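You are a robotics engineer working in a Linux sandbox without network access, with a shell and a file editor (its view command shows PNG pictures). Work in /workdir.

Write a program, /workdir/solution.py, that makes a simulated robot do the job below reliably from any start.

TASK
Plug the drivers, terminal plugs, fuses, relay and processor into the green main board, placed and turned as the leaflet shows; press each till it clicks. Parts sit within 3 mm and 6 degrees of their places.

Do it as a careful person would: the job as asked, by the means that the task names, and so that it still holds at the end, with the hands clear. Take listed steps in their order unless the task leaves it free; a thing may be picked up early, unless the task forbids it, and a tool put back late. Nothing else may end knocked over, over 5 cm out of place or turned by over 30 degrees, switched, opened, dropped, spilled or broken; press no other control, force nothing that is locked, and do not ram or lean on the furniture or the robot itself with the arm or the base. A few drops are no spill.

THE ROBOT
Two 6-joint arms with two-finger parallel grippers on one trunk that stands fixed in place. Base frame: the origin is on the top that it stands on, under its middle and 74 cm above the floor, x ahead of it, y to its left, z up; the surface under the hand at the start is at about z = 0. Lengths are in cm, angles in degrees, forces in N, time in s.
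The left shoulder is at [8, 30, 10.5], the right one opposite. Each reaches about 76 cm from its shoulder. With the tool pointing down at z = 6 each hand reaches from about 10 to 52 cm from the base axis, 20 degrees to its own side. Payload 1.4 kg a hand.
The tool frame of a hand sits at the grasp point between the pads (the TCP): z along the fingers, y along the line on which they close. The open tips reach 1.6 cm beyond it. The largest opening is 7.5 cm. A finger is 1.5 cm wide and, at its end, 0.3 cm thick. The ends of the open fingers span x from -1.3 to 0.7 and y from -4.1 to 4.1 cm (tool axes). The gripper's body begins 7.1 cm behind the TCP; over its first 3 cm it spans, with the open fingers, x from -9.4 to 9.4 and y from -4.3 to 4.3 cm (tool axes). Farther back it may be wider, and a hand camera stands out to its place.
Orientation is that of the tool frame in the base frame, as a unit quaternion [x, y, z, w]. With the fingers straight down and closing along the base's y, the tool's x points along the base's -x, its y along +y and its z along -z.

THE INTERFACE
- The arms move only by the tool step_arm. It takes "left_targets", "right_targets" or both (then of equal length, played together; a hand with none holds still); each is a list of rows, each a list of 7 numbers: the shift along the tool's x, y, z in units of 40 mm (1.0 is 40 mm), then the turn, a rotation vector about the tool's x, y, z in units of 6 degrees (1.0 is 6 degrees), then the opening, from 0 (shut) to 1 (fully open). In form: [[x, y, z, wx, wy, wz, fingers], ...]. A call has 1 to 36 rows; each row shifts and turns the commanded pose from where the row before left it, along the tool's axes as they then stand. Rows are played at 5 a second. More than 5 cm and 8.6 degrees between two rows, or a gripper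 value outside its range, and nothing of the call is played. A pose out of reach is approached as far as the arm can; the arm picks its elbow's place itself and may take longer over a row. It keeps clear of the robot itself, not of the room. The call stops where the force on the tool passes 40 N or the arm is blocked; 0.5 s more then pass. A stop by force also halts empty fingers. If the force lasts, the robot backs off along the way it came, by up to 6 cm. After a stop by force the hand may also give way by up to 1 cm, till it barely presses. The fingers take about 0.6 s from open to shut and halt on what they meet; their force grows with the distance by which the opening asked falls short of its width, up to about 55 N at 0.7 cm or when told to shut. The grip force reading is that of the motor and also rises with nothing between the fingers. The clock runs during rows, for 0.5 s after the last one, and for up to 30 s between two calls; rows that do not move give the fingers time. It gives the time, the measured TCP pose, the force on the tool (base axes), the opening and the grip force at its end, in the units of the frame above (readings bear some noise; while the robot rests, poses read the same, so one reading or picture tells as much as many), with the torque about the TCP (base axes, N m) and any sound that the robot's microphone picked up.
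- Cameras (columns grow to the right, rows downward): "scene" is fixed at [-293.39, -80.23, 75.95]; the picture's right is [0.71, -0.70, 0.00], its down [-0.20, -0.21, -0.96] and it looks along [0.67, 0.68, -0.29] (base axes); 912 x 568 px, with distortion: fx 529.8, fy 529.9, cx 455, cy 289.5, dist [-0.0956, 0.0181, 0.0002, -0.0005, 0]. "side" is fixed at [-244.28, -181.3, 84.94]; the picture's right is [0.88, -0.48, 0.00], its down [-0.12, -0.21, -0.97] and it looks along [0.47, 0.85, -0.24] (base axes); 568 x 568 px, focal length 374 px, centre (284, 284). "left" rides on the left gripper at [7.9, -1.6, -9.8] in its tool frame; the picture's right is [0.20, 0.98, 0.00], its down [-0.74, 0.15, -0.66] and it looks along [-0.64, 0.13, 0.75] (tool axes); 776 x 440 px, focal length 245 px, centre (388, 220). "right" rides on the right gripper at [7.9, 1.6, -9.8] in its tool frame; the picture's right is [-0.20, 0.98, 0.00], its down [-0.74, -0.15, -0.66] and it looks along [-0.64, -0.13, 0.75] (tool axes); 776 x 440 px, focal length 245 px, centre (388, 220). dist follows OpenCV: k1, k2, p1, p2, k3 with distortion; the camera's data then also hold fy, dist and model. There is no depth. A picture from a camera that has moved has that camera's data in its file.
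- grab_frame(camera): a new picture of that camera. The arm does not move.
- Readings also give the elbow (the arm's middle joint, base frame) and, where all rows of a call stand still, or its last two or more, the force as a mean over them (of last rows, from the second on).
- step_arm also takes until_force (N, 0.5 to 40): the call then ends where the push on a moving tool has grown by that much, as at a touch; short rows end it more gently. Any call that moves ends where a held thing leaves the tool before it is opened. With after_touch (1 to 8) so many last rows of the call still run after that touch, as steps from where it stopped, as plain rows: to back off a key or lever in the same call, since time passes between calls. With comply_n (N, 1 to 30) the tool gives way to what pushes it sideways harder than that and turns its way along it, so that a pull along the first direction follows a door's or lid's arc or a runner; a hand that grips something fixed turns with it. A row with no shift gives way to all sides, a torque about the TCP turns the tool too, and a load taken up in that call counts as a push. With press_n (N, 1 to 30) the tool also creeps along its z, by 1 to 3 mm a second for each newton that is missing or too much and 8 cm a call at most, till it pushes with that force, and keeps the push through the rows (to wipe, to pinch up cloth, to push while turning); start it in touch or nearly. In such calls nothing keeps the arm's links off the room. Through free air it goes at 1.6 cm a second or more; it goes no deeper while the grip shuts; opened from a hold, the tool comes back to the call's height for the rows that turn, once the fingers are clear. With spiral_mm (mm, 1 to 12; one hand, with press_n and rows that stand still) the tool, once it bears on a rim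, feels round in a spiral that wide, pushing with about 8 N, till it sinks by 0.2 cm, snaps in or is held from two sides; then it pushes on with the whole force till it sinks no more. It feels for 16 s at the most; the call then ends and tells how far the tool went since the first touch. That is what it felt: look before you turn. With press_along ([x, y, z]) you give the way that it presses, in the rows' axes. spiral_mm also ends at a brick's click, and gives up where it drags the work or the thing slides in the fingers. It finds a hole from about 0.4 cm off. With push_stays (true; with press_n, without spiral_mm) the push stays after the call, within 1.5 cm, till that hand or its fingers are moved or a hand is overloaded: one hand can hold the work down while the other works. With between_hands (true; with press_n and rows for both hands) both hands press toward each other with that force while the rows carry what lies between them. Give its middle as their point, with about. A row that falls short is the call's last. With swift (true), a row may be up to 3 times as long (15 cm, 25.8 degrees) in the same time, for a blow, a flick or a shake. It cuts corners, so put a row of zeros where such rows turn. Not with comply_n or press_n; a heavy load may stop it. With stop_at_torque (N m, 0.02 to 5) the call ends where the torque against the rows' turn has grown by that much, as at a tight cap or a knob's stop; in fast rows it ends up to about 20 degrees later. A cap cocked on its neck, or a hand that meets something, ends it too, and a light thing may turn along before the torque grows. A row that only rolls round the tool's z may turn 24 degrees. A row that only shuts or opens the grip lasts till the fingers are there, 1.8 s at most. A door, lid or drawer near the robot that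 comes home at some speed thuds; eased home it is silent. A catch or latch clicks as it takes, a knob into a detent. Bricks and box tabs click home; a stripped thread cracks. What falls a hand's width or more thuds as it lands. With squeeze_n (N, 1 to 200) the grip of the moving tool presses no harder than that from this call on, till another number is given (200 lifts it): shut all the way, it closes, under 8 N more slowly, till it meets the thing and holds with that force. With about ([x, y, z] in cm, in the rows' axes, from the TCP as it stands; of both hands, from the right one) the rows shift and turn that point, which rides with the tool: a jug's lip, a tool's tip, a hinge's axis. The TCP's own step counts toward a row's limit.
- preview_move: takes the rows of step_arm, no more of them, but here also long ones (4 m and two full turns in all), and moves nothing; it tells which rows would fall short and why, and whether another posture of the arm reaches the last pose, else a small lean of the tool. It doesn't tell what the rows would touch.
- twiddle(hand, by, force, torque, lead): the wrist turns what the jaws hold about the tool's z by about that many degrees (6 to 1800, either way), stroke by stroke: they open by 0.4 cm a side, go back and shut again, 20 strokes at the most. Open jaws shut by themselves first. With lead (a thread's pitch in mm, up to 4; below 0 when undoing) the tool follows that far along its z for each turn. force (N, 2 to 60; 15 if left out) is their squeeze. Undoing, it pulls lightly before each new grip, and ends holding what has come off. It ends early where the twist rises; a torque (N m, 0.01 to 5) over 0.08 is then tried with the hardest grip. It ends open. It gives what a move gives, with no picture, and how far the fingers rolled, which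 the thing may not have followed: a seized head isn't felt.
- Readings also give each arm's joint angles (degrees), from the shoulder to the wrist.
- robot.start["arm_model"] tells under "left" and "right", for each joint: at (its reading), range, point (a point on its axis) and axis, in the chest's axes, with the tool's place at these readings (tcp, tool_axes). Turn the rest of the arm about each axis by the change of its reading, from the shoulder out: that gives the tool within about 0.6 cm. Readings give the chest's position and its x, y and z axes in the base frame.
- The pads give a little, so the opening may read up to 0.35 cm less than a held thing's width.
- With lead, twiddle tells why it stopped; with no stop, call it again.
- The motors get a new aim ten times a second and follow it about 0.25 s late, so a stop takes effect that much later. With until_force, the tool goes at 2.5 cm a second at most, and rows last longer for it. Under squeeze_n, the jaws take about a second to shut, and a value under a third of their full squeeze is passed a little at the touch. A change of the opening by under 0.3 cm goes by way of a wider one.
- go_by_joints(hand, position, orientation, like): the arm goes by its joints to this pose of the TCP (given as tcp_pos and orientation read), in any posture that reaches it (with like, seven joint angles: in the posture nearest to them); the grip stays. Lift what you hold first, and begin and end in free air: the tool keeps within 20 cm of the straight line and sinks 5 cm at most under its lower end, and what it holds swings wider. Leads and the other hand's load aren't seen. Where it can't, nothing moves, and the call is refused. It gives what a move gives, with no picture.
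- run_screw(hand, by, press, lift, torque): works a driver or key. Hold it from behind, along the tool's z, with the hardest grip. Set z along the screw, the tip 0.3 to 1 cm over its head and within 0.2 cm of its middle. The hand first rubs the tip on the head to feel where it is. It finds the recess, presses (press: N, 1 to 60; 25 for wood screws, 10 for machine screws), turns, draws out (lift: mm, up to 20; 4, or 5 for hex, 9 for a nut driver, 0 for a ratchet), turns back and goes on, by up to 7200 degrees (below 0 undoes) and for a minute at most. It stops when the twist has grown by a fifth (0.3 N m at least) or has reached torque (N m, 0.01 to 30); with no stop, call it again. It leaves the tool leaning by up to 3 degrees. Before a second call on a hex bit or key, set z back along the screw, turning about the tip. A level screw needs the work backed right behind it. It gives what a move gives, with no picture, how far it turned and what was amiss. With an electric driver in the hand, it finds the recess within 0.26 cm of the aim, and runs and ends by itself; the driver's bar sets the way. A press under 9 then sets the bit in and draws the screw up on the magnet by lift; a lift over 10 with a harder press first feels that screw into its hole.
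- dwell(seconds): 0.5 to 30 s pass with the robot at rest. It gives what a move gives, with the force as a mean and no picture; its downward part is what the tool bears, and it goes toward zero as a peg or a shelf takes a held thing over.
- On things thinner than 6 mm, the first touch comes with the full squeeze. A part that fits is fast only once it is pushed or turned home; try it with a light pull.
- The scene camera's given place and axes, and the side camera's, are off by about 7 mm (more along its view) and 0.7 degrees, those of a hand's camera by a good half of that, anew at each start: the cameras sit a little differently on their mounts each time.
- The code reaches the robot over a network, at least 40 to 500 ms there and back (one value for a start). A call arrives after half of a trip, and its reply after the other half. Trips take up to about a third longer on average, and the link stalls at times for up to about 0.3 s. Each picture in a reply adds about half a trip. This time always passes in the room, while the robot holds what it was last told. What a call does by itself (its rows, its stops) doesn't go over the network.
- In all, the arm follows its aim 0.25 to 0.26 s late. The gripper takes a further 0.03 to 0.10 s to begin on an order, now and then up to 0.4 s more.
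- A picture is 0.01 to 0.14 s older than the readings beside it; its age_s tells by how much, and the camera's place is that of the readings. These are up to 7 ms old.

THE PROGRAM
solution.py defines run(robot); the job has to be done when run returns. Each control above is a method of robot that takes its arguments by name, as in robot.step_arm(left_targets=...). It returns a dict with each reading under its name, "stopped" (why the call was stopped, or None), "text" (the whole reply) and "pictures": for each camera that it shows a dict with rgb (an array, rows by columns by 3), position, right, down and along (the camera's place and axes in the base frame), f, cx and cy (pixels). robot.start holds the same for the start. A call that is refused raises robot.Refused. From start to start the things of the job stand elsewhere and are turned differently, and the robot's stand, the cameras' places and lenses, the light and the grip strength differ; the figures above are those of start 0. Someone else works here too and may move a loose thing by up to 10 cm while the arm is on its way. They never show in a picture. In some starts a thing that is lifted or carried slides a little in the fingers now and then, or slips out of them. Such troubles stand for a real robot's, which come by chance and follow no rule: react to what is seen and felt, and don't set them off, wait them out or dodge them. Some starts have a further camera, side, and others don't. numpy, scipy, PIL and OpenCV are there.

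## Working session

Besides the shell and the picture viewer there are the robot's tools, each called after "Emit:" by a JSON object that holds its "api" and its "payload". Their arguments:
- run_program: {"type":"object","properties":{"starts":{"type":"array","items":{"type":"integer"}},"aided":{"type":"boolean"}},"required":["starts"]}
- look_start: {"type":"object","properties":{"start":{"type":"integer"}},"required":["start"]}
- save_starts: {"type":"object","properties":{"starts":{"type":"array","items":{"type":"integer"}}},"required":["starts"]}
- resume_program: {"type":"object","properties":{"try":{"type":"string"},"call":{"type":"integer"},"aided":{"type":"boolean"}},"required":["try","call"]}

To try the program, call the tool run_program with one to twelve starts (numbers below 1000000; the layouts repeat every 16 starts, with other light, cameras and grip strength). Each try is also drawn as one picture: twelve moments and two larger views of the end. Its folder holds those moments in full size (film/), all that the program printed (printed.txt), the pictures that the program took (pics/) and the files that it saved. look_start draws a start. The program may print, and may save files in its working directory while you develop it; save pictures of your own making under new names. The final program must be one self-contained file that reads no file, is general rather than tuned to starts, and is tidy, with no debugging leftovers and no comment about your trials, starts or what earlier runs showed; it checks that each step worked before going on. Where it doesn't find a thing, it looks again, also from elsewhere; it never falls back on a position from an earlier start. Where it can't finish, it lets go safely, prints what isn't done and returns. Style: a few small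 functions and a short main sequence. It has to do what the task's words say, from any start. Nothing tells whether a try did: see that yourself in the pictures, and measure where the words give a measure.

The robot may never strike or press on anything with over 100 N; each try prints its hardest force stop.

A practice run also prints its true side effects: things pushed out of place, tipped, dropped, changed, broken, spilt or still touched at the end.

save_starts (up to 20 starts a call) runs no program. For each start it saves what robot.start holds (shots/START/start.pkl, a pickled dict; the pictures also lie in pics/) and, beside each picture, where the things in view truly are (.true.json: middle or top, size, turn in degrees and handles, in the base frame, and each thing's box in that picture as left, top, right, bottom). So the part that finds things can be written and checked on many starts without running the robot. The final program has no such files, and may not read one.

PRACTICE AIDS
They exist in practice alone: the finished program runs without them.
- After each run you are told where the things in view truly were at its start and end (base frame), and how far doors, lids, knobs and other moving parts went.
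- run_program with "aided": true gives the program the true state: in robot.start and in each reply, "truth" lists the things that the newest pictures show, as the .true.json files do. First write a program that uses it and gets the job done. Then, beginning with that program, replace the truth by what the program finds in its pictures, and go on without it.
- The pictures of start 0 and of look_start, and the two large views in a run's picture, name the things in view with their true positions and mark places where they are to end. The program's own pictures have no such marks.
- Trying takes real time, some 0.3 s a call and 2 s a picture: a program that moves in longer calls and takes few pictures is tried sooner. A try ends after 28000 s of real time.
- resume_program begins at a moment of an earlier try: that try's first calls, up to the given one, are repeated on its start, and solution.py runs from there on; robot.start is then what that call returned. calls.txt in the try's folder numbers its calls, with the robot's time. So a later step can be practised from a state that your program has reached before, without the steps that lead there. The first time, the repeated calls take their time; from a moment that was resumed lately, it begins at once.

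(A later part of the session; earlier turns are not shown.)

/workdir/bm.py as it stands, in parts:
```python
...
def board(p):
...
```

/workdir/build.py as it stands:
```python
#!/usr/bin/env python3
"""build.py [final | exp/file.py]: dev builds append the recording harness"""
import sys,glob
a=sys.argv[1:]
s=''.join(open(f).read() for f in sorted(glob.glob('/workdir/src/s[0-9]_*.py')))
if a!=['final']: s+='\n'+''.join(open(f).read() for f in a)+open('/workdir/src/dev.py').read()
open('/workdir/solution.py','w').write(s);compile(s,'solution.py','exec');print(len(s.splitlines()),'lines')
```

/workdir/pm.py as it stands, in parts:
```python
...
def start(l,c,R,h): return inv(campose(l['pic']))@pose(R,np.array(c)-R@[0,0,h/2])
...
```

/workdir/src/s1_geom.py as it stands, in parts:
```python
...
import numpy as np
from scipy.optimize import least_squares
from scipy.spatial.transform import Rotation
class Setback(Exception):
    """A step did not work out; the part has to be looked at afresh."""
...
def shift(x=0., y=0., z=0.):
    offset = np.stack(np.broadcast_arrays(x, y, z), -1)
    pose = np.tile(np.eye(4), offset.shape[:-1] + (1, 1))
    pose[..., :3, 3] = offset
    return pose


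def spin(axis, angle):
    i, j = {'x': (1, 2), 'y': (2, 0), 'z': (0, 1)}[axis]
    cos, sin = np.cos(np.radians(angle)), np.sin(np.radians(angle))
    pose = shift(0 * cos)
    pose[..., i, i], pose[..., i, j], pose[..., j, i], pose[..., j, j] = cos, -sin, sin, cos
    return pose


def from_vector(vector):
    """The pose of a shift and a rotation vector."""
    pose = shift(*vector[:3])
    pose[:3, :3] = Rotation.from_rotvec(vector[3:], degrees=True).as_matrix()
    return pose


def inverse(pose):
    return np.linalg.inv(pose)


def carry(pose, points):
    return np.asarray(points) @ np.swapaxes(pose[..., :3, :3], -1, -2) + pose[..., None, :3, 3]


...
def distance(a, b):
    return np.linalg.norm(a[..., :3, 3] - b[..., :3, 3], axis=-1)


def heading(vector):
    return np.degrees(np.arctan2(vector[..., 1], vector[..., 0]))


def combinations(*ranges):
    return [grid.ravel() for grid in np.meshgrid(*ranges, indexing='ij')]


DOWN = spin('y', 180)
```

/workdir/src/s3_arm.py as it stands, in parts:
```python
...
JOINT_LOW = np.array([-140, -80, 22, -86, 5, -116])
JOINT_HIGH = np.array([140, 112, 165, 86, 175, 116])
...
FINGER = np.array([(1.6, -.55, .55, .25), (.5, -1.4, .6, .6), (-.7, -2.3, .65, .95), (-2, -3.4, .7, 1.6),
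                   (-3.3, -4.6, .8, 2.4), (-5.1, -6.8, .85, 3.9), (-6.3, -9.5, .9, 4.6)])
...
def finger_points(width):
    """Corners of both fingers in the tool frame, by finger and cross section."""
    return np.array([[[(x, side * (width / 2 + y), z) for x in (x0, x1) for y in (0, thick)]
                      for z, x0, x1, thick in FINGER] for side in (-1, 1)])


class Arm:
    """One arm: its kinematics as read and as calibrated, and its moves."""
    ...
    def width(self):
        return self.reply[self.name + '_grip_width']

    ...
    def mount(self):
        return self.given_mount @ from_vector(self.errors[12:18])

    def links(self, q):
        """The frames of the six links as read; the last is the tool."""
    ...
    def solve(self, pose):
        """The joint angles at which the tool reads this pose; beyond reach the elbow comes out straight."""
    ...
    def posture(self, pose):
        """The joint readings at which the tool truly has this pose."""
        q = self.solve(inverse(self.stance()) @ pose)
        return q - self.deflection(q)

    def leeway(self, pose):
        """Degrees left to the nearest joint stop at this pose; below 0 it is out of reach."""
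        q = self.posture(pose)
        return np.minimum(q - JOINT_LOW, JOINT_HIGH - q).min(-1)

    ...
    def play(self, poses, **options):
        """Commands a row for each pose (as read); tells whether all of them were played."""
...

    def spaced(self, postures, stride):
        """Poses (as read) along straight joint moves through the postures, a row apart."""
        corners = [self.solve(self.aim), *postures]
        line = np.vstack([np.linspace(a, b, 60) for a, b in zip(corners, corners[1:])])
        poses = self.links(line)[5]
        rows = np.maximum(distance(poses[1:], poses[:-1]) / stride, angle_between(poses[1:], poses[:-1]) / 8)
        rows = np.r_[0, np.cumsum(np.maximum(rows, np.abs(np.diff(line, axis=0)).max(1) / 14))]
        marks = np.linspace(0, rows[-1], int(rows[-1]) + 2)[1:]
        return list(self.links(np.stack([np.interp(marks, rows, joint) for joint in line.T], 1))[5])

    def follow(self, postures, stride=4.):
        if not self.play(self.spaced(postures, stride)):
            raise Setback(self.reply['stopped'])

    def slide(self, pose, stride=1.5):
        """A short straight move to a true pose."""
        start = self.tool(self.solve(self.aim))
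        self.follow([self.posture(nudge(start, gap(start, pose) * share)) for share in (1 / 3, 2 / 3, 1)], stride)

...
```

View /workdir/pics/a.png

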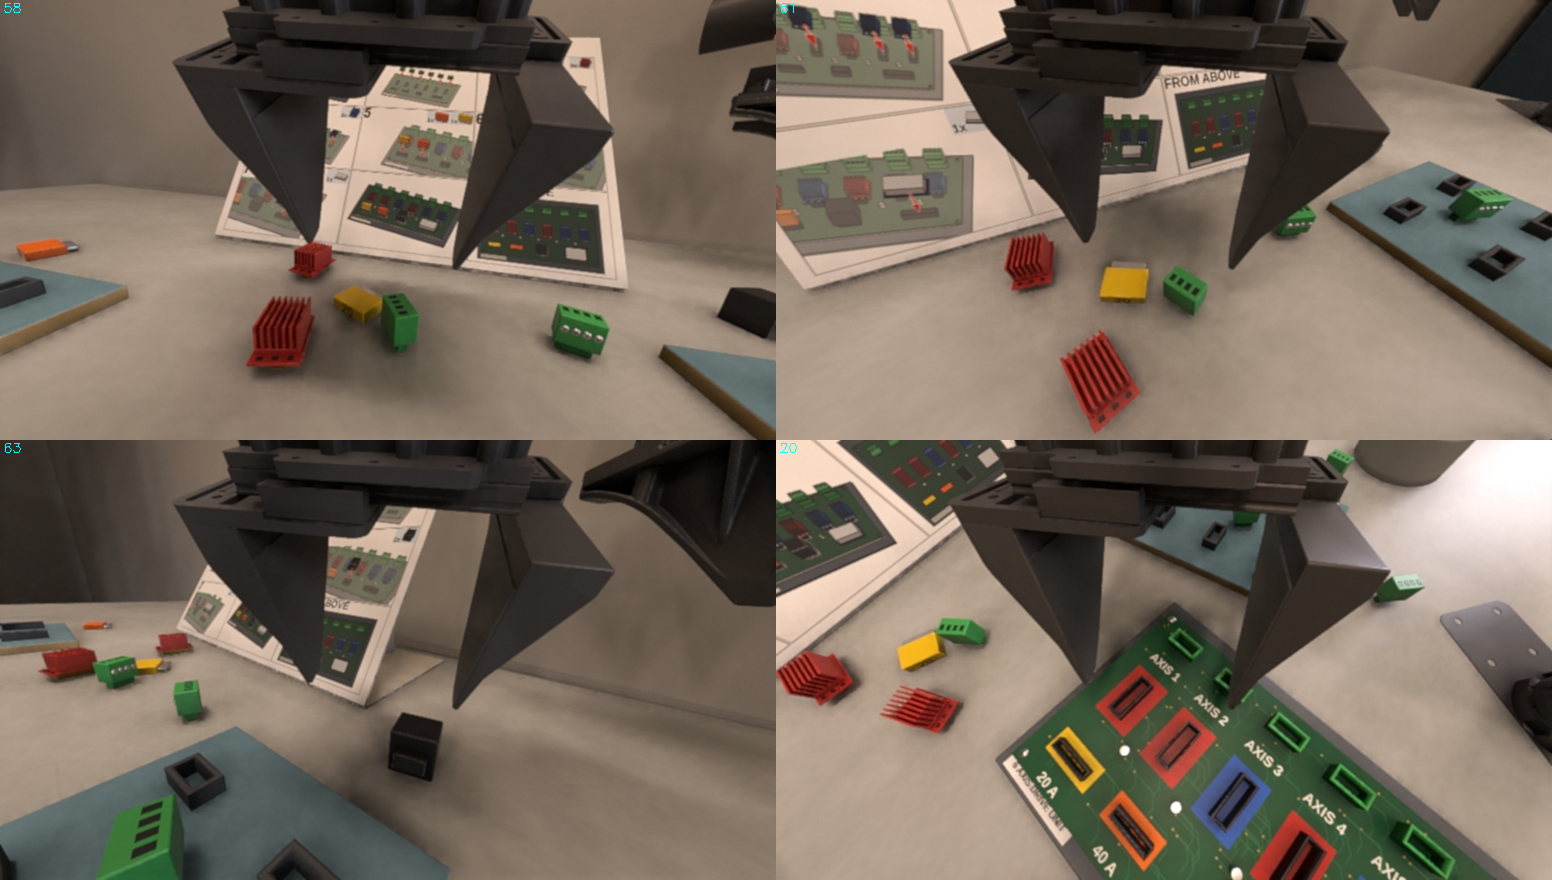

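```bash
cd /workdir && cat > src/s2_models.py <<'E'


# ---------------------------------------------------------------- the things, as sets of boxes

# Colours in even light, with the table's grey as one.
PAINTS = dict(plate=(.55, .55, .6), pcb=(.2, .42, .26), red=(.85, .22, .2), blue=(.22, .38, .85),
              yellow=(1.1, .9, .12), orange=(1.2, .55, .14), green=(.28, .8, .32), black=(.13, .13, .14),
              metal=(.9, .9, .92), white=(1.3, 1.3, 1.3), purple=(.33, .2, .5), teal=(.52, .72, .85),
              wood=(.55, .43, .27), gold=(.9, .7, .3), slate=(.25, .25, .27), other=(1, 1, 1))
PAINT = {name: number for number, name in enumerate(PAINTS)}


def box(paint, x, y, width, depth, bottom, top):
    return [[x - width / 2, y - depth / 2, bottom, x + width / 2, y + depth / 2, top, PAINT[paint]]]


def rim(paint, x, y, width, depth, bottom, top, wall=.23):
    return sum((box(paint, x + side * (width - wall) / 2, y, wall, depth, bottom, top)
                + box(paint, x, y + side * (depth - wall) / 2, width, wall, bottom, top) for side in (-1, 1)), [])


def corners(boxes):
    return np.where(list(product((0, 1), repeat=3)), boxes[:, None, 3:6], boxes[:, None, :3])


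# A part's origin is the end of its tongue. Its first box is the body, by which it is gripped.
def plug():
    boxes = box('green', 0, 0, 2.2, 1.35, .85, 2.6) + box('green', 0, 0, 1.8, .6, 0, .85)
    for x in np.linspace(-.774, .774, 4):
        boxes += box('black', x, .16, .29, .47, 2.6, 2.61) + box('metal', x, -.675, .3, .1, 1.78, 2.08)
    return boxes


def driver(paint):
    boxes = box(paint, 0, 0, 2.17, 2.52, .95, 1.2) + box('gold', 0, 0, .6, 2.6, 0, .8)
    boxes += box(paint, 0, 0, 2.35, 3.6, .8, .95)
    for x in np.linspace(-1.008, 1.008, 7):
        boxes += box(paint, x, 0, .15, 2.52, 1.2, 2.45)
    for x, y in product((-.7, 0, .7), (-1.51, 1.51)):
        boxes += box('black', x, y, .3, .18, .95, 1)
    return boxes


def fuse(paint):
    return box(paint, 0, 0, 2.9, .85, .85, 2.9) + box('metal', 0, 0, 2.4, .2, 0, .85)


def relay():
    return (box('black', 0, 0, 2.8, 2.8, .8, 3.25) + box('black', 0, 0, 1.8, 1, 0, .8)
            + box('white', 0, .28, 1.65, .4, 3.25, 3.26) + box('white', 0, -.29, 2.2, .4, 3.25, 3.26))


def processor():
    boxes = box('metal', 0, 0, 4.4, 2.8, 1.3, 2.05) + box('gold', 0, 0, 3.8, .6, 0, .8)
    boxes += box('purple', 0, 0, 5.2, 3.4, .8, 1.3)
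    for row in range(4):
        boxes += box('red', 0, -.3 - .2 * row, .7 - .2 * row, .2, 2.05, 2.06)
    return boxes


# What goes where on the main board, in the order of the leaflet. Every part is turned like the board.
SOCKETS = [*(('plug', x, 5.8) for x in np.linspace(-11, 11, 6)),
           *(('red driver', x, .4) for x in (-11, -6.6, 2.2)), *(('blue driver', x, .4) for x in (-2.2, 6.6, 11)),
           ('yellow fuse', -10.8, -4.8), ('orange fuse', -5.4, -4.8), ('relay', .8, -4.8), ('processor', 8.8, -4.8)]
SEAT = 1.9


def main_board():
    boxes = box('plate', 0, 0, 30, 18, 0, .6) + box('pcb', 0, 0, 28, 15, 1.64, 1.8)
    sizes = dict(plug=(2.38, 1.18), driver=(1.12, 3.12), fuse=(2.9, .7), relay=(2.3, 1.5), processor=(4.32, 1.1))
    patches = dict(driver=(2.94, 4.24), fuse=(3.84, 1.85))
    for kind, x, y in SOCKETS:
        paint, _, family = kind.rpartition(' ')
        boxes += rim('green' if kind == 'plug' else 'black', x, y, *sizes[family], 1.8, 2.68)
        if paint:
            boxes += box(paint, x, y, *patches[family], 1.8, 1.81)
    return boxes


def tray(holders):
    boxes = box('wood', 0, 0, 15, 25, 0, .99) + box('teal', 0, 0, 15, 25, .99, 1)
    for (y, x), size in zip(product((8.3, 2.8, -2.7, -8.3), (-3.8, 3.8)), holders):
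        boxes += rim('slate', x, y, *size, 1, 1.9)
    return boxes


def leaflet():
    return sum((box('other', 0, y, 42, .5, 0, min(2 * y + 19.5, 27)) for y in np.arange(-9.5, 12, .5)), [])


MODELS = {name: np.array(boxes) for name, boxes in {
    'plug': plug(), 'red driver': driver('red'), 'blue driver': driver('blue'), 'yellow fuse': fuse('yellow'),
    'orange fuse': fuse('orange'), 'relay': relay(), 'processor': processor(), 'main board': main_board(),
    'tray A': tray([(1.2, 3.2)] * 6 + [(3, .8)] * 2), 'tray B': tray([(2.5, 1.3)] * 6 + [(4.4, 1.2), (2.4, 1.6)]),
    'leaflet': leaflet(),
    'trunk': box('other', 0, 0, 11, 11, 0, 12) + box('other', 5, 30, 11, 22, 0, 1) + box('other', 5, -30, 11, 22, 0, 1),
}.items()}


@dataclass
class Thing:
    kind: str
    pose: np.ndarray

    @property
    def boxes(self):
        return MODELS[self.kind]

    @property
    def middle(self):
        return carry(self.pose, [(0, 0, self.boxes[:, 5].max() / 2)])[0]
E
cat > src/s4_vision.py <<'E'


# ---------------------------------------------------------------- pictures

FOCAL, CENTRE, FRAME = 244.6, np.array([387.5, 219.5]), (0, 0, 776, 440)


def camera_pose(picture):
    pose = shift(*picture['position'])
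    pose[:3, :3] = Rotation.from_matrix(np.transpose([picture[axis] for axis in ('right', 'down', 'along')])).as_matrix()
    return pose


def project(points):
    return points[..., :2] / np.maximum(points[..., 2:], .3) * FOCAL + CENTRE


def sample(image, pixels):
    """The image's values at these places, and zero outside it."""
    u, v = np.moveaxis(np.rint(pixels).astype(int), -1, 0)
    inside = (u >= 0) & (v >= 0) & (u < image.shape[1]) & (v < image.shape[0])
    return (image[v * inside, u * inside].T * inside.T).T


def blur(image, sigma):
    return cv2.GaussianBlur(image, (0, 0), sigma)


def grow(image, radius):
    return cv2.dilate(image, cv2.getStructuringElement(cv2.MORPH_ELLIPSE, (2 * radius + 1, 2 * radius + 1)))


def open_view(mount, width, margin):
    """One where the hand's camera looks past the hand, else zero."""
    hidden = np.zeros(FRAME[:1:-1], np.uint8)
    pieces = [finger[i:i + 2].reshape(-1, 3) for finger in finger_points(width) for i in range(len(FINGER) - 1)]
    for piece in (*pieces, list(product((-9.6, 1.1), (-4.7, 4.7), (-6, -12)))):
        cv2.fillConvexPoly(hidden, cv2.convexHull(np.int32(project(carry(inverse(mount), piece)).round())), 1)
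    return 1 - grow(hidden, margin)


class Shot:
    """A picture of a hand's camera."""

    def __init__(self, arm, picture):
        self.arm, self.rgb, self.width = arm, picture['rgb'], arm.width()
        self.joints = arm.solve(camera_pose(picture) @ inverse(arm.given_mount))
        self.place()

    def place(self):
        """Works out the camera's pose by the arm's present calibration."""
        self.camera = self.arm.tool(self.joints) @ self.arm.mount()
        self.open = open_view(self.arm.mount(), self.width, 4 if self.arm.errors.any() else 14)
E
cat > src/s6_plan.py <<'E'


# ---------------------------------------------------------------- getting about

class Relief:
    """The height of whatever stands on the table."""
    CELL, CORNER, SHAPE = .2, np.array([-30, -110]), (1100, 650)

    def __init__(self, things):
        heights = np.zeros(self.SHAPE, np.float32)
        blocks = [block for thing in things for block in carry(thing.pose, corners(thing.boxes))]
        for block in sorted(blocks, key=lambda block: block[:, 2].max()):
            outline = np.int32(np.rint((block[:, :2] - self.CORNER) / self.CELL))
            cv2.fillConvexPoly(heights, cv2.convexHull(outline), block[:, 2].max())
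        self.fine, self.coarse = heights, grow(heights, 11)

    def room(self, points, heights):
        return points[..., 2] - sample(heights, (points[..., :2] - self.CORNER) / self.CELL)

    def headroom(self, arm, q):
        """How far the hand is above the height at which it may travel, over parts not yet seen too."""
        points = np.concatenate(arm.outline(q, arm.opening), -2)
        return np.minimum(self.room(points, self.coarse) - 1.5, points[..., 2] - 5.5).min(-1)


def raised(arm, q, height):
    """The postures that put the tool straight above these, leaning outward no more than its reach demands."""
    pose = shift(z=height) @ arm.tool(q)
    pivot = shift(*pose[:, :3, 3].T) @ spin('z', -arm.side * q[:, 0])
    options = pivot @ spin('y', -np.arange(0, 90, 2.)[:, None]) @ inverse(pivot) @ pose
    best = np.minimum(arm.leeway(options), 0).argmax(0)
    return np.clip(arm.posture(options[best, np.arange(len(q))]), JOINT_LOW, JOINT_HIGH)


def travel(arm, relief, goal, extra=0.):
    """Goes up, across and down to a posture."""
    line = np.linspace(arm.solve(arm.aim), goal, 21)
    route, lift = line, np.zeros(len(line))
    for _ in range(3):
        lift = np.maximum(lift, lift + extra - relief.headroom(arm, route))
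        route = raised(arm, line, lift := maximum_filter1d(lift, 2))
    arm.follow(route[:1], route[1:], [goal])


@cache
def lookouts(arm):
    """Many postures, with the first joint at zero, in which the camera looks down at the table."""
    q = np.random.default_rng(0).uniform(JOINT_LOW + 4, JOINT_HIGH - 4, (250000, 6)) * [0, 1, 1, 1, 1, 1]
    q = q[(np.abs(q[:, 1:4].sum(1) - 165) < 55) & (np.abs(q[:, 4] - 90) < 50)]
    tool = arm.links(q)[5]
    return q[(tool[:, 2, 3] > 7) & (tool[:, 2, 3] < 24) & (tool[:, 0, 3] > 22)]


def effort(arm, q):
    """About how many seconds the way to these postures takes."""
    now, then = arm.links(arm.solve(arm.aim))[5], arm.links(q)[5]
    return np.maximum(distance(now, then) / 20, np.linalg.norm(q - arm.solve(arm.aim), axis=-1) / 45)


def first_clear(arm, relief, q, cost, radius=90.):
    """The cheapest of these postures that keeps clear of things and within the radius of the arm's foot."""
    for batch in np.array_split(q[np.argsort(cost)], len(q) // 200 + 1):
        extent = np.linalg.norm(arm.outline(batch, arm.opening)[1][..., :2] - arm.foot[:2], axis=-1).max(-1)
        clear = (relief.headroom(arm, batch) > 0) & (extent < radius)
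        if clear.any():
            return batch[clear.argmax()]
    raise Setback('there is no place to look from')


def vantage(arm, relief, point, away, earlier, radius=90.):
    """A posture that shows the point from about that far, and from another side than the earlier shots."""
    q = np.tile(lookouts(arm), (3, 1))
    q[:, 0] = -arm.side * heading(point - arm.foot) + np.random.default_rng(len(earlier)).normal(0, 20, len(q))
    q = q[np.abs(q[:, 0]) < 115]
    camera = arm.tool(q) @ arm.mount()
    view = 1 - grow(np.pad(1 - open_view(arm.mount(), arm.opening, 0)[1:-1, 120:-120], ((1, 1), (120, 120)),
                           constant_values=1), 50)
    shown = sample(view, project(carry(inverse(camera), [point])[:, 0])) > 0
    q, ray = q[shown], camera[shown, :3, 3] - point
    length = np.linalg.norm(ray, axis=1)
    cost = np.abs(length - away) / 2 + 6 * np.abs(ray[:, 2] / length - .8) + effort(arm, q)
    for shot in earlier:
        before = shot.camera[:3, 3] - point
        cost += 16 * np.maximum(ray @ before / length / np.linalg.norm(before) - .55, 0)
    return first_clear(arm, relief, q, cost, radius)
E
python3 - <<'E'
import re
p='/workdir/src/s3_arm.py';s=open(p).read()
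s=s.replace('''    def spaced(self, postures, stride):
        """Poses (as read) along straight joint moves through the postures, a row apart."""
        corners = [self.solve(self.aim), *postures]
        line = np.vstack([np.linspace(a, b, 60) for a, b in zip(corners, corners[1:])])
''','''    def spaced(self, postures, stride):
        """Poses (as read) along straight joint moves through the postures, a row apart."""
        line = np.vstack([np.linspace(a, b, 30) for a, b in zip(postures, postures[1:])])
''')
s=s.replace('''    def follow(self, postures, stride=4.):
        if not self.play(self.spaced(postures, stride)):
            raise Setback(self.reply['stopped'])
''','''    def follow(self, *legs, stride=4.):
        """Moves through runs of postures, without cutting the corners between the runs."""
        starts = [self.solve(self.aim)] + [leg[-1] for leg in legs]
        if not self.play([pose for start, leg in zip(starts, legs) for pose in self.spaced([start, *leg], stride)]):
            raise Setback(self.reply['stopped'])
''')
s=s.replace("for share in (1 / 3, 2 / 3, 1)], stride)","for share in (.3, .7, 1)], stride=stride)")
open(p,'w').write(s)
p='/workdir/src/s1_geom.py';s=open(p).read()
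s=s.replace("from scipy.optimize","from scipy.ndimage import maximum_filter1d\nfrom scipy.optimize")
open(p,'w').write(s)
E
cat > exp/collect.py <<'E'

def sharpness(camera, view, points):
    local=carry(inverse(camera),points)
    return sample(view,project(local))*np.minimum(1,(28/np.linalg.norm(local,axis=-1))**2)
def overview(arm, relief, shots, radius):
    x,y=combinations(np.arange(6,82,4.),np.arange(-20,76,4.)*arm.side)
    P=np.stack([x,y,0*x+1],1);P=P[np.linalg.norm(P-arm.foot,axis=1)<74]
    view=open_view(arm.mount(),arm.opening,14)
    seen=sum(sharpness(s.camera,view,P) for s in shots)+0*P[:,0]
    rng=np.random.default_rng(len(shots));q=rng.permutation(lookouts(arm))[:3000];q[:,0]=rng.uniform(-60,90,len(q))
    gain=sharpness(arm.tool(q)@arm.mount(),view,P)@np.exp(-2*seen)
    return first_clear(arm,relief,q,-gain/(effort(arm,q)+8),radius)
def run(robot):
    left=any(t['name']=='green main board' and t['centre'][1]>0 for t in robot.start['truth'])
    arm=Arm(robot,'left' if left else 'right');other=Arm(robot,'right' if left else 'left')
    known={};shots=[];tags=[]
    def note(tr):
        for t in tr or []: known[(t['name'],round(t['centre'][0]),round(t['centre'][1]))]=t
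    def snap(tag):
        r=robot.grab_frame(camera=arm.name);note(r['truth']);shots.append(Shot(arm,r['pictures'][arm.name]));tags.append((len(REC),tag))
    def relief():
        return Relief([Thing('trunk',np.eye(4)),Thing('idle',np.eye(4))]+[Thing('leaflet',shift(*t['centre'][:2])@spin('z',t['yaw'])) for t in known.values() if 'leaflet' in t['name']])
    MODELS['idle']=np.array(box('other',20,30*other.side,44,12,0,45))
    note(robot.start['truth'])
    other.follow([other.solve(shift(28,30*other.side,12)@DOWN)])
    try:
        R=relief()
        for i in range(5): travel(arm,R,overview(arm,R,shots,42),1);snap('s1')
        b=next(t for t in known.values() if t['name']=='green main board');R=relief();n=len(shots)
        for i in range(8): travel(arm,R,vantage(arm,R,carry(shift(*b['centre'])@spin('z',b['yaw']),[((-1)**(i//4)*5,0,0)])[0],19,shots[n:],50),1);snap('cal')
        for i in range(5): travel(arm,R,overview(arm,R,shots,90),1);snap('s2')
        parts=[t for t in known.values() if 'board' not in t['name'] and 'leaflet' not in t['name']]
        for t in sorted(parts,key=lambda t:heading(np.array(t['centre'])-arm.foot)):
            n=len(shots)
            for i in range(2): travel(arm,R,vantage(arm,R,np.array(t['centre']),14,shots[n:]),.5);snap(t)
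    finally:
        pickle.dump((arm.name,tags,list(known.values())),open('tags.pkl','wb'));print(len(known),'things',arm.reply['t'])
E
./build.py exp/collect.py
cat > fake.py <<'E'
# kinematic stand-in for dry runs
import pickle,json,glob,numpy as np,sys,time
exec(open('/workdir/solution.py').read())
class Fake:
    class Refused(Exception): pass
    def __init__(s,n):
        s.start=pickle.load(open(f'/workdir/shots/{n}/start.pkl','rb'))
        s.start['truth']=[t for f in glob.glob(f'/workdir/shots/{n}/pics/*.true.json') for t in json.load(open(f))['things']]
        s.r=dict(s.start);s.r['text']='';s.arms={h:Arm(s,h) for h in('left','right')};s.r['t']=0
    def step_arm(s,**kw):
        for h,a in s.arms.items():
            for row in kw.get(h+'_targets',[]):
                v=np.array(row[:6])*[4,4,4,6,6,6];assert np.linalg.norm(v[:3])<=5 and np.linalg.norm(v[3:])<=8.6,v
                a.aim=a.aim@from_vector(v);s.r['t']+=.2
                s.r[h+'_tcp_pos']=a.aim[:3,3];s.r[h+'_orientation']=Rotation.from_matrix(a.aim[:3,:3]).as_quat()
        s.r['t']+=.7
        return dict(s.r,stopped=None)
    def grab_frame(s,camera):
        a=s.arms[camera];T=a.aim@a.given_mount
        print(round(s.r['t']),a.solve(a.aim).round(),T[:3,3].round())
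        return dict(s.r,pictures={camera:dict(s.start['pictures'][camera],position=T[:3,3],right=T[:3,0],down=T[:3,1],along=T[:3,2])})
import os;os.makedirs('/tmp/fk',exist_ok=True);os.chdir('/tmp/fk');run(Fake(int(sys.argv[1])))
E
python3 fake.py 4 | tail -60
```

```text
557 lines
4 [-54.  -4. 121.  73.  58. -98.] [ 13. -51.  12.]
6 [-34.   1. 113.  48.  48. -70.] [ 27. -48.  11.]
8 [ 23. -22. 134.  30.  58. -55.] [ 27. -25.  12.]
12 [-37. -14. 112.  80. 109. -73.] [ 11. -50.  28.]
15 [-39.  -7. 130.  18.  46. -31.] [ 25. -44.   9.]
17 [-14.   1. 108.  47.  80. -57.] [ 30. -44.  17.]
20 [   9.   23.   89.   68.   93. -107.] [ 47. -37.  18.]
25 [  5.  19.  89.  60. 106.  14.] [ 33. -25.  16.]
27 [-16. -38. 153.  16.  89.  -4.] [ 19. -33.   8.]
29 [ 13. -50. 154.  20.  93.  43.] [ 18. -18.  13.]
32 [ 11.  18.  92.  72. 118.  76.] [ 37. -16.  14.]
34 [ 40.  -5. 121.  62. 134.  48.] [ 18. -16.  12.]
37 [-15. -53. 153.  35.  88. -22.] [ 13. -35.   9.]
40 [ 54. -53. 149.  48.  61. -40.] [ 12. -26.  10.]
43 [ 70.  -9. 132.   1. 108. -35.] [22. -8. 12.]
47 [-27.  -8. 127.  69. 117. -42.] [ 12. -43.  21.]
51 [   8.  -36.  140.   64.   53. -112.] [ 25. -33.  12.]
53 [ 17. -45. 146.  55.  40. -83.] [ 20. -28.  10.]
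58 [-40.  49.  48.  53.  95.  15.] [ 42. -55.  12.]
63 [ -41.   35.   74.   40.   57. -103.] [ 42. -70.  13.]
64 [-38.  23.  88.  47.  65. -92.] [ 35. -63.  13.]
67 [-25.  15. 102.  34. 109. -24.] [ 30. -47.  14.]
69 [-21. -33. 139.  50. 111.  27.] [ 17. -30.  12.]
73 [-37. -44. 146.  52.  60. -77.] [ 13. -43.  11.]
76 [-23.  31.  76.  55.  70. -55.] [ 39. -50.  13.]
80 [-24.  38.  61.  51. 101.  46.] [ 51. -41.  16.]
81 [-26.  57.  32.  56.  99.  22.] [ 51. -47.  12.]
86 [-26.  58.  32.  59.  68. -89.] [ 53. -63.  14.]
88 [-16.  65.  30.  36. 101. -72.] [ 57. -58.  14.]
92 [-18.  49.  53.  19. 112.  47.] [ 64. -42.  13.]
94 [-14.  40.  65.  43.  86.  33.] [ 50. -33.  14.]
96 [ -1.  52.  47.  42. 124.  51.] [ 61. -26.  10.]
98 [ -1.  57.  37.  56. 129.  95.] [ 68. -26.  13.]
102 [-10.  53.  46.  41.  94.  19.] [ 55. -33.  11.]
104 [  9.  13. 104.  26.  71.  -5.] [ 36. -23.  12.]
108 [ 12.  23.  88.  47.  65. -92.] [ 50. -29.  13.]
109 [ 22.  10. 102.  55.  69. -74.] [ 37. -26.  14.]
113 [ 11. -14. 149. -19.  80.  29.] [ 28. -17.   8.]
115 [ 16. -17. 144.   3.  59.  31.] [ 21. -15.  12.]
119 [ 27. -12. 136.  12.  67. -72.] [ 36. -24.  11.]
122 [ 53. -58. 156.  38.  57. -93.] [ 22. -20.  12.]
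126 [ 52. -38. 145.  32.  73.  15.] [  7. -18.  13.]
128 [ 44.   8. 120.   8.  51.  20.] [20. -5. 12.]
131 [ 55.  30.  76.  71. 113.  98.] [25. 11. 14.]
133 [ 67.  15.  97.  77. 112. 110.] [14.  7. 14.]
138 [ 69.   7. 109.  40.  84. -29.] [19. -8. 13.]
140 [ 69. -16. 125.  57.  61. -77.] [ 20. -13.  14.]
144 [ 66. -29. 138.  30.  81.  31.] [  4. -12.  15.]
16 things 144.30000000000027
real 7 s, cpu 9 s
```

```bash
cd /workdir && python3 - <<'E'
def sub(p,a,b):
    s=open(p).read();assert a in s,(p,a);open(p,'w').write(s.replace(a,b))
sub('exp/collect.py',"np.minimum(1,(28/np.linalg.norm(local,axis=-1))**2)","np.minimum(1,(40*camera[...,2,3,None]/(local**2).sum(-1))**2)")
sub('exp/collect.py',"14,shots[n:]),.5)","14,shots[n:],max(50,np.linalg.norm((t['centre']-arm.foot)[:2])+5)),.5)")
sub('src/s6_plan.py',"(tool[:, 2, 3] < 24)","(tool[:, 2, 3] < 28)")
sub('src/s2_models.py',"for y in np.arange(-9.5, 12, .5)), [])","for y in np.arange(-9.5, 12, .5)),\n               box('other', 0, 24, 200, 24, 0, 60))")
E
./build.py exp/collect.py; python3 fake.py 4 | head -20; for s in 0 1 6 12; do python3 fake.py $s | tail -3; done
```

```text
558 lines
4 [-12.   5.  87.  81. 121. -85.] [ 30. -49.  34.]
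8 [  83.  -11.  102.   82.  125. -104.] [23. -8. 37.]
11 [ 38.  11. 107.  73. 139. -91.] [ 37. -22.  28.]
14 [  81.   -3.   92.   65.  117. -109.] [25. -2. 37.]
18 [  -2.  -21.  116.   69.  128. -111.] [ 27. -44.  35.]
20 [  1. -12. 126.  39.  98. -54.] [ 26. -39.  16.]
23 [  5.  29.  81.  80.  97. -91.] [ 43. -40.  19.]
28 [  2.  27.  78.  71. 108.  39.] [ 37. -22.  16.]
30 [  2. -35. 149.  24. 118.  30.] [ 22. -26.   9.]
32 [ 30.  -1. 116.  58. 132.  83.] [ 29. -11.  11.]
34 [  7.  -9. 120.  77. 119.  48.] [ 19. -23.  16.]
38 [-19. -63. 159.  28.  77. -42.] [ 15. -38.   9.]
40 [-30.  -4. 124.  47.  44. -96.] [ 29. -48.   9.]
44 [  47.   38.   36.   82.  116. -104.] [47. -7. 37.]
47 [   9.   32.   76.   65.  134. -111.] [ 52. -36.  27.]
53 [ 25. -12. 111.  56.  48.  76.] [21. -8. 34.]
55 [ 16.  16.  95.  49.  49. 104.] [41. -6. 30.]
60 [-51.  48.  33.  68.  65. 108.] [ 50. -64.  33.]
64 [-48.  31. 100. -14.  57.  26.] [ 41. -55.   8.]
68 [ -44.   20.   95.   34.   58. -105.] [ 35. -68.  14.]
141 [-20.   1. 124.   5. 121.  74.] [46. 37. 14.]
16 things 141.10000000000048
real 7 s, cpu 8 s
158 [ -31.   20.   95.   34.   58. -105.] [43. 60. 14.]
16 things 157.89999999999964
real 8 s, cpu 9 s
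156 [ 62.   2. 113.  37.  81.  48.] [ 9. -1. 18.]
16 things 155.89999999999975
real 8 s, cpu 9 s
111 [ 11.   6. 117.   7.  77. -32.] [ 39. -27.  10.]
11 things 110.90000000000087
real 5 s, cpu 7 s
```

Emit:
{"api": "run_program", "payload": {"starts": [1,4,6], "aided": true}}

```text
start 1: the program ran to its end; ended at 164 s after 97 calls; force stops 0; side effects: none; picture: runs/008_start1/film.png
truly, at the start (base frame, cm): green main board middle [38.1, 23.1, 1.4], turned -138.0 degrees; motor driver middle [65.5, 46.3, 1.2], turned 133.0 degrees; motor driver middle [55.8, 44.3, 2.1], turned 74.0 degrees; motor driver middle [60.0, 54.7, 1.2], turned 166.0 degrees; motor driver middle [40.7, 45.5, 1.2], turned -129.0 degrees; motor driver middle [35.6, 40.1, 1.2], turned 134.0 degrees; motor driver middle [51.1, 53.2, 1.2], turned 14.0 degrees; terminal plug middle [10.5, 2.8, 1.3], turned 105.0 degrees; terminal plug middle [46.6, 8.0, 1.3], turned -44.0 degrees; terminal plug middle [37.3, -2.9, 1.3], turned -157.0 degrees; terminal plug middle [18.3, 21.8, 1.3], turned 97.0 degrees; terminal plug middle [32.6, -7.8, 1.3], turned 93.0 degrees; terminal plug middle [11.2, 11.7, 1.3], turned -148.0 degrees; plug-in fuse middle [64.4, 25.7, 1.1], turned 177.0 degrees; plug-in fuse middle [60.1, 24.7, 0.4], turned -31.0 degrees; power relay middle [40.1, 5.9, 1.6], turned -81.0 degrees
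truly, at the end (base frame, cm): green main board middle [38.1, 23.1, 1.4], turned -138.0 degrees; motor driver middle [65.5, 46.3, 1.2], turned 133.0 degrees; motor driver middle [55.8, 44.3, 2.1], turned 74.0 degrees; motor driver middle [60.0, 54.7, 1.2], turned 166.0 degrees; motor driver middle [40.7, 45.5, 1.2], turned -129.0 degrees; motor driver middle [35.6, 40.1, 1.2], turned 134.0 degrees; motor driver middle [51.1, 53.2, 1.2], turned 14.0 degrees; terminal plug middle [10.5, 2.8, 1.3], turned 105.0 degrees; terminal plug middle [46.6, 8.0, 1.3], turned -44.0 degrees; terminal plug middle [37.3, -2.9, 1.3], turned -157.0 degrees; terminal plug middle [18.3, 21.8, 1.3], turned 97.0 degrees; terminal plug middle [32.6, -7.8, 1.3], turned 93.0 degrees; terminal plug middle [11.2, 11.7, 1.3], turned -148.0 degrees; plug-in fuse middle [64.4, 25.7, 1.1], turned 177.0 degrees; plug-in fuse middle [60.1, 24.7, 0.4], turned -31.0 degrees; power relay middle [40.1, 5.9, 1.6], turned -81.0 degrees
16 things 163.6
real 274 s, cpu 10 s

start 4: the program ran to its end; ended at 1 s after 1 calls; force stops 0; side effects: none; picture: runs/008_start4/film.png
truly, at the start (base frame, cm): green main board middle [33.0, -32.0, 1.4], turned -45.0 degrees; motor driver middle [45.1, -22.2, 1.2], turned -143.0 degrees; motor driver middle [31.7, -13.9, 1.2], turned 48.0 degrees; motor driver middle [16.7, -0.2, 1.7], turned -163.0 degrees; motor driver middle [20.8, -37.9, 1.2], turned -17.0 degrees; motor driver middle [24.4, 3.0, 1.2], turned -167.0 degrees; motor driver middle [11.6, -7.8, 2.2], turned 85.0 degrees; terminal plug middle [47.6, -62.8, 0.7], turned -75.0 degrees; terminal plug middle [59.0, -36.2, 2.3], turned 46.0 degrees; terminal plug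 middle [38.2, -52.8, 1.3], turned 30.0 degrees; terminal plug middle [47.2, -50.1, 2.3], turned -131.0 degrees; terminal plug middle [59.5, -55.6, 0.7], turned -127.0 degrees; plug-in fuse middle [38.8, -18.0, 0.4], turned 77.0 degrees; plug-in fuse middle [16.8, -11.4, 1.4], turned -120.0 degrees; power relay middle [67.3, -36.9, 1.4], turned 143.0 degrees; processor module middle [64.3, -55.0, 1.0], turned -149.0 degrees
truly, at the end (base frame, cm): green main board middle [33.0, -32.0, 1.4], turned -45.0 degrees; motor driver middle [45.1, -22.2, 1.2], turned -143.0 degrees; motor driver middle [31.7, -13.9, 1.2], turned 48.0 degrees; motor driver middle [16.7, -0.2, 1.7], turned -163.0 degrees; motor driver middle [20.8, -37.9, 1.2], turned -17.0 degrees; motor driver middle [24.4, 3.0, 1.2], turned -167.0 degrees; motor driver middle [11.6, -7.8, 2.2], turned 85.0 degrees; terminal plug middle [47.6, -62.8, 0.7], turned -75.0 degrees; terminal plug middle [59.0, -36.2, 2.3], turned 46.0 degrees; terminal plug middle [38.2, -52.8, 1.3], turned 30.0 degrees; terminal plug middle [47.2, -50.1, 2.3], turned -131.0 degrees; terminal plug middle [59.5, -55.6, 0.7], turned -127.0 degrees; plug-in fuse middle [38.8, -18.0, 0.4], turned 77.0 degrees; plug-in fuse middle [16.8, -11.4, 1.4], turned -120.0 degrees; power relay middle [67.3, -36.9, 1.4], turned 143.0 degrees; processor module middle [64.3, -55.0, 1.0], turned -149.0 degrees
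[1] Traceback (most recent call last):
  File "solution.py", line 553, in run
    try: _run(Recorder(robot))
         ~~~~^^^^^^^^^^^^^^^^^
  File "solution.py", line 513, in run
    other.follow([other.solve(shift(28,30*other.side,12)@DOWN)])
    ~~~~~~~~~~~~^^^^^^^^^^^^^^^^^^^^^^^^^^^^^^^^^^^^^^^^^^^^^^^^
  File "solution.py", line 329, in follow
    raise Setback(self.reply['stopped'])
<run_path>.Setback: stopped in row 2 (left hand): the arm was blocked; the commanded pose is now the measured one

real 2 s, cpu 1 s

start 6: the program ran to its end; ended at 172 s after 113 calls; force stops 0; side effects: none; picture: runs/008_start6/film.png
truly, at the start (base frame, cm): green main board middle [25.7, -31.0, 1.4], turned -90.0 degrees; motor driver middle [42.8, -30.7, 1.2], turned 78.0 degrees; motor driver middle [11.5, -17.1, 1.2], turned -126.0 degrees; motor driver middle [19.7, -7.3, 2.1], turned 160.0 degrees; motor driver middle [36.0, -3.5, 2.1], turned -138.0 degrees; motor driver middle [37.4, -14.6, 1.3], turned -1.0 degrees; motor driver middle [44.5, -6.6, 1.2], turned 143.0 degrees; terminal plug middle [44.8, -63.3, 1.3], turned -62.0 degrees; terminal plug middle [39.6, -63.1, 2.3], turned -33.0 degrees; terminal plug middle [38.3, -44.9, 1.3], turned -118.0 degrees; terminal plug middle [46.0, -51.4, 0.7], turned 92.0 degrees; terminal plug middle [11.3, -43.6, 1.3], turned 135.0 degrees; terminal plug middle [38.5, -33.4, 1.3], turned -68.0 degrees; plug-in fuse middle [43.6, -18.6, 0.4], turned -143.0 degrees; plug-in fuse middle [13.0, 1.7, 0.4], turned -87.0 degrees; power relay middle [23.2, -47.5, 2.0], turned 78.0 degrees
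truly, at the end (base frame, cm): green main board middle [25.7, -31.0, 1.4], turned -90.0 degrees; motor driver middle [42.8, -30.7, 1.2], turned 78.0 degrees; motor driver middle [11.5, -17.1, 1.2], turned -126.0 degrees; motor driver middle [19.7, -7.3, 2.1], turned 160.0 degrees; motor driver middle [36.0, -3.5, 2.1], turned -138.0 degrees; motor driver middle [37.4, -14.6, 1.3], turned -1.0 degrees; motor driver middle [44.5, -6.6, 1.2], turned 143.0 degrees; terminal plug middle [43.2, -64.4, 0.7], turned -54.0 degrees; terminal plug middle [29.6, -81.4, 0.7], turned -24.0 degrees; terminal plug middle [38.3, -44.9, 1.3], turned -118.0 degrees; terminal plug middle [46.0, -51.4, 0.7], turned 92.0 degrees; terminal plug middle [11.3, -43.6, 1.3], turned 135.0 degrees; terminal plug middle [38.5, -33.4, 1.3], turned -68.0 degrees; plug-in fuse middle [43.6, -18.6, 0.4], turned -143.0 degrees; plug-in fuse middle [13.0, 1.7, 0.4], turned -87.0 degrees; power relay middle [22.2, -48.1, 1.4], turned -122.0 degrees
23 things 171.1
real 305 s, cpu 11 s
```

```bash
ls /workdir/runs
```

```text
002_start1
003_start0
004_start0
005_start15
006_start0
007_start0
008_start1
008_start4
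008_start6
```

```bash
cd /workdir && cat > t.py <<'E'
import pickle,sys
st,R=pickle.load(open('runs/008_start4/rec.pkl','rb'));print(st['text'][:900]);print(R[0][1]);print(R[0][2]['text'][:600])
import glob
for s in range(16):
    st=pickle.load(open(f'shots/{s}/start.pkl','rb'));print(s,st['left_tcp_pos'],st['left_joint angles'],st['right_tcp_pos'],st['right_joint angles'])
st,R=pickle.load(open('runs/008_start6/rec.pkl','rb'));seen=set()
for i,(n,k,r) in enumerate(R):
    for t in r.get('truth') or []:
        key=(t['name'],*t['centre'])
        if key not in seen:
            seen.add(key)
            if i>12:print(i,key,t['tilt'],R[i-1][2].get('right_tcp_pos'),R[i-3][2].get('right_tcp_pos'))
E
python3 t.py; cat runs/008_start6/log.txt runs/008_start1/log.txt
```

```text
t: 0.0
left_tcp_pos: [29.79, 24.29, 11.34]
left_orientation: [0.001, 1.0, -0.001, -0.011]
left_ft_force: [0.4, -0.2, -0.2]
left_ft_torque: [0.0, -0.02, -0.01]
left_grip_width: 7.49
left_finger_force: 0.0
left_joint angles: [11.2, 4.6, 0.0, 102.8, 73.9, 89.6, 11.2]
left_elbow: [9.81, 28.96, 36.96]
right_tcp_pos: [18.81, -62.95, 11.72]
right_orientation: [0.002, 1.0, -0.01, 0.0]
right_ft_force: [-0.4, -0.2, 0.0]
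right_ft_torque: [-0.02, -0.01, -0.03]
right_grip_width: 7.48
right_finger_force: 0.1
right_joint angles: [-62.2, 21.2, 0.0, 81.1, 76.7, 90.5, -62.0]
right_elbow: [11.27, -40.19, 35.13]
chest position: [0.01, -0.0, 10.51]
chest axes: [[1.0, 0.0, 0.0], [0.0, 1.0, 0.0], [0.0, 0.0, 1.0]]
{'left_targets': [[0.18509912354114544, 0.725503982948811, -0.0878643301490265, 0.0008267956706574979, -0.10455927278616096, -0.009103390204074467, 1.0], [0.2673551190214605, 0.7010210412666424, -0.07307002585324263, -0.01992839858941615, -0.10552660726078326, -0.009880751799171649, 1.0]]}
t: 1.0
left_tcp_pos: [29.37, 25.87, 11.58]
left_orientation: [0.004, 1.0, 0.001, -0.009]
left_ft_force: [-2.9, -0.5, -0.3]
left_ft_torque: [0.01, 0.01, -0.02]
left_grip_width: 7.49
left_finger_force: 0.0
left_joint angles: [8.5, 2.8, 0.0, 104.0, 74.2, 90.0, 8.0]
left_elbow: [9.2, 29.49, 37.06]
right_tcp_pos: [18.77, -62.98, 11.72]
right_orientation: [0.002, 1.0, -0.01, 0.0]
right_ft_force: [-1.2, 1.6, -1.1]
right_ft_torque: [0.01, -0.02, -0.01]
right_grip_width: 7.48
right_finger_force: 0.0
right_joint angles: [-62.3, 21.3, 0.0, 81.1, 76.7, 90.5, -62.1]
right_elbow: [11.27, -40.19, 35.13]
left
0 [39.46, 29.7, 11.39] [0.4, 25.8, 0.0, 75.7, 80.4, 89.8, 0.5] [30.71, -29.69, 12.11] [0.5, 5.2, 0.0, 100.3, 75.7, 89.7, 0.3]
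1 [18.77, 62.96, 10.81] [-62.2, 21.2, 0.0, 83.2, 74.7, 90.6, -62.0] [38.76, -22.06, 11.76] [11.9, 26.2, 0.0, 74.3, 81.5, 89.7, 11.9]
2 [39.77, 29.68, 12.24] [0.4, 26.0, 0.0, 73.3, 82.0, 89.8, 0.4] [30.56, -29.72, 12.45] [0.4, 5.3, 0.0, 99.5, 76.9, 89.8, 0.5]
3 [18.71, 62.92, 11.61] [-62.3, 21.3, 0.0, 81.2, 76.7, 90.6, -61.9] [29.9, -24.32, 12.52] [11.2, 4.6, 0.0, 99.9, 76.6, 89.7, 11.2]
4 [29.79, 24.29, 11.34] [11.2, 4.6, 0.0, 102.8, 73.9, 89.6, 11.2] [18.81, -62.95, 11.72] [-62.2, 21.2, 0.0, 81.1, 76.7, 90.5, -62.0]
5 [39.72, 29.65, 11.56] [0.4, 25.9, 0.0, 75.1, 80.5, 89.7, 0.4] [29.84, -24.34, 12.41] [11.2, 5.0, 0.0, 100.0, 76.8, 89.8, 11.2]
6 [39.68, 29.69, 10.9] [0.3, 25.7, 0.0, 76.8, 78.9, 89.7, 0.3] [18.76, -62.86, 11.73] [-62.2, 21.2, 0.0, 81.1, 76.9, 90.5, -62.1]
7 [39.77, 29.7, 10.27] [0.4, 25.7, 0.0, 78.2, 77.3, 89.8, 0.4] [30.66, -29.68, 12.3] [0.5, 5.3, 0.0, 99.8, 76.4, 89.7, 0.6]
8 [17.97, 53.32, 12.2] [-54.7, 2.3, 0.0, 102.9, 74.3, 90.4, -54.7] [30.21, -24.31, 13.02] [11.2, 4.9, 0.0, 98.4, 77.4, 89.9, 11.2]
9 [39.6, 29.7, 10.31] [0.4, 25.7, 0.0, 78.3, 77.6, 89.8, 0.4] [18.79, -62.93, 12.58] [-62.2, 21.2, 0.0, 79.3, 78.5, 90.5, -62.1]
10 [18.55, 62.49, 11.26] [-62.3, 21.1, 0.0, 82.4, 76.7, 90.5, -61.8] [38.8, -22.04, 11.72] [12.0, 26.3, 0.0, 74.3, 81.4, 89.7, 11.9]
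11 [29.87, 24.27, 12.53] [11.3, 4.4, 0.0, 100.2, 76.4, 89.7, 11.2] [18.79, -62.83, 11.73] [-62.2, 21.2, 0.0, 81.1, 77.0, 90.5, -62.0]
12 [29.85, 24.34, 12.59] [11.2, 4.4, 0.0, 100.0, 76.6, 89.8, 11.2] [18.76, -62.97, 11.96] [-62.2, 21.3, 0.0, 80.5, 77.3, 90.7, -62.1]
13 [29.86, 24.29, 14.94] [11.3, 4.7, 0.0, 94.4, 82.1, 89.8, 11.2] [18.77, -62.9, 11.81] [-62.2, 21.2, 0.0, 80.9, 77.0, 90.5, -61.9]
14 [29.85, 24.32, 12.99] [11.2, 4.6, 0.0, 99.0, 77.7, 89.8, 11.3] [18.8, -62.83, 12.06] [-62.2, 21.3, 0.0, 80.2, 77.8, 90.3, -61.9]
15 [39.71, 29.7, 12.47] [0.4, 26.1, 0.0, 72.8, 82.6, 89.8, 0.5] [30.57, -29.71, 12.39] [0.5, 5.3, 0.0, 99.7, 76.7, 89.8, 0.3]
31 ('terminal plug', 43.2, -64.4, 0.7) 90 None None
31 ('terminal plug', 31.4, -68.3, 1.7) 90 None None
31 ('power relay', 22.2, -48.1, 1.4) 90 None None
33 ('terminal plug', 27.3, -74.4, 0.7) 90 None None
63 ('terminal plug', 26.1, -75.3, 0.7) 90 None None
73 ('terminal plug', 26.1, -75.4, 0.7) 90 None None
77 ('terminal plug', 26.8, -75.8, 0.7) 90 None None
85 ('terminal plug', 29.6, -81.4, 0.7) 90 None None
[26] SAYS right hand out of reach, approached as far as the arm can: row 16 (row 16: the arm would meet the robot's body; short by 0.4 cm and 6.0 degrees)
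[28] SAYS right hand out of reach, approached as far as the arm can: row 20 (row 20: joint 6 at its end (1 is at the shoulder); short by 2.4 cm and 8.0 degrees)
[40] SAYS right hand out of reach, approached as far as the arm can: row 4 (row 4: the arm would meet the robot's body; short by 0.9 cm and 7.0 degrees)
[42] SAYS right hand out of reach, approached as far as the arm can: row 2 (row 2: the arm would meet the robot's body; short by 3.8 cm and 8.0 degrees)
[44] SAYS right hand out of reach, approached as far as the arm can: row 2 (row 2: the arm would meet the robot's body; short by 0.7 cm and 6.0 degrees)
[64] SAYS right hand out of reach, approached as far as the arm can: row 11 (row 11: joint 6 at its end (1 is at the shoulder); short by 0.2 cm and 4.0 degrees)
[66] SAYS right hand out of reach, approached as far as the arm can: row 3 (row 3: joint 6 at its end (1 is at the shoulder); short by 1.2 cm and 8.0 degrees)
[70] SAYS right hand out of reach, approached as far as the arm can: row 3 (row 3: joint 6 at its end (1 is at the shoulder); short by 2.5 cm and 3.0 degrees)
[74] SAYS right hand out of reach, approached as far as the arm can: row 5 (row 5: joint 6 at its end (1 is at the shoulder); short by 0.8 cm and 2.0 degrees)
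[90] SAYS right hand out of reach, approached as far as the arm can: row 3 (row 3: the arm is stretched; short by 0.9 cm and 3.0 degrees)
[94] SAYS right hand out of reach, approached as far as the arm can: row 8 (row 8: the arm is stretched; short by 0.3 cm and 2.0 degrees)
[96] SAYS right hand out of reach, approached as far as the arm can: row 2 (row 2: the arm is stretched; short by 2.0 cm and 3.0 degrees)
[100] SAYS right hand out of reach, approached as far as the arm can: row 3 (row 3: the arm can't take that pose from this posture; short by 0.9 cm and 3.0 degrees)
[102] SAYS right hand out of reach, approached as far as the arm can: row 2 (row 2: the arm can't take that pose from this posture; short by 2.0 cm and 5.0 degrees)
[112] SAYS right hand out of reach, approached as far as the arm can: row 8 (row 8: the arm is stretched; short by 1.5 cm and 7.0 degrees)
[44] SAYS left hand out of reach, approached as far as the arm can: row 10 (row 10: the arm would meet the robot's body; short by 2.3 cm and 4.0 degrees)
[60] SAYS left hand out of reach, approached as far as the arm can: row 5 (row 5: the arm would meet the robot's body; short by 0.9 cm and 6.0 degrees)
[62] SAYS left hand out of reach, approached as far as the arm can: row 2 (row 2: the arm would meet the robot's body; short by 2.5 cm and 7.0 degrees)
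[64] SAYS left hand out of reach, approached as far as the arm can: row 2 (row 2: the arm would meet the robot's body; short by 0.5 cm and 6.0 degrees)
[66] SAYS left hand out of reach, approached as far as the arm can: row 2 (row 2: the arm would meet the robot's body; short by 3.5 cm and 7.0 degrees)
[68] SAYS left hand out of reach, approached as far as the arm can: row 2 (row 2: the arm would meet the robot's body; short by 0.6 cm and 5.0 degrees)
[70] SAYS left hand out of reach, approached as far as the arm can: row 2 (row 2: the arm would meet the robot's body; short by 1.5 cm and 8.0 degrees)
[74] SAYS left hand out of reach, approached as far as the arm can: row 4 (row 4: the arm would meet the robot's body; short by 2.0 cm and 4.0 degrees)
[78] SAYS left hand out of reach, approached as far as the arm can: row 3 (row 3: joint 4 at its end (1 is at the shoulder); short by 2.9 cm and 8.0 degrees)
[82] SAYS left hand out of reach, approached as far as the arm can: row 3 (row 3: joint 4 at its end (1 is at the shoulder); short by 2.0 cm and 7.0 degrees)
[86] SAYS left hand out of reach, approached as far as the arm can: row 2 (row 2: the arm would meet the robot's body; short by 0.9 cm and 7.0 degrees)
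[88] SAYS left hand out of reach, approached as far as the arm can: row 5 (row 5: joint 4 at its end (1 is at the shoulder); short by 0.8 cm and 7.0 degrees)
[94] SAYS left hand out of reach, approached as far as the arm can: row 8 (row 8: the arm would meet the robot's body; short by 0.9 cm and 7.0 degrees)
[96] SAYS left hand out of reach, approached as far as the arm can: row 7 (row 7: joint 6 at its end (1 is at the shoulder); short by 0.2 cm and 3.0 degrees)
```

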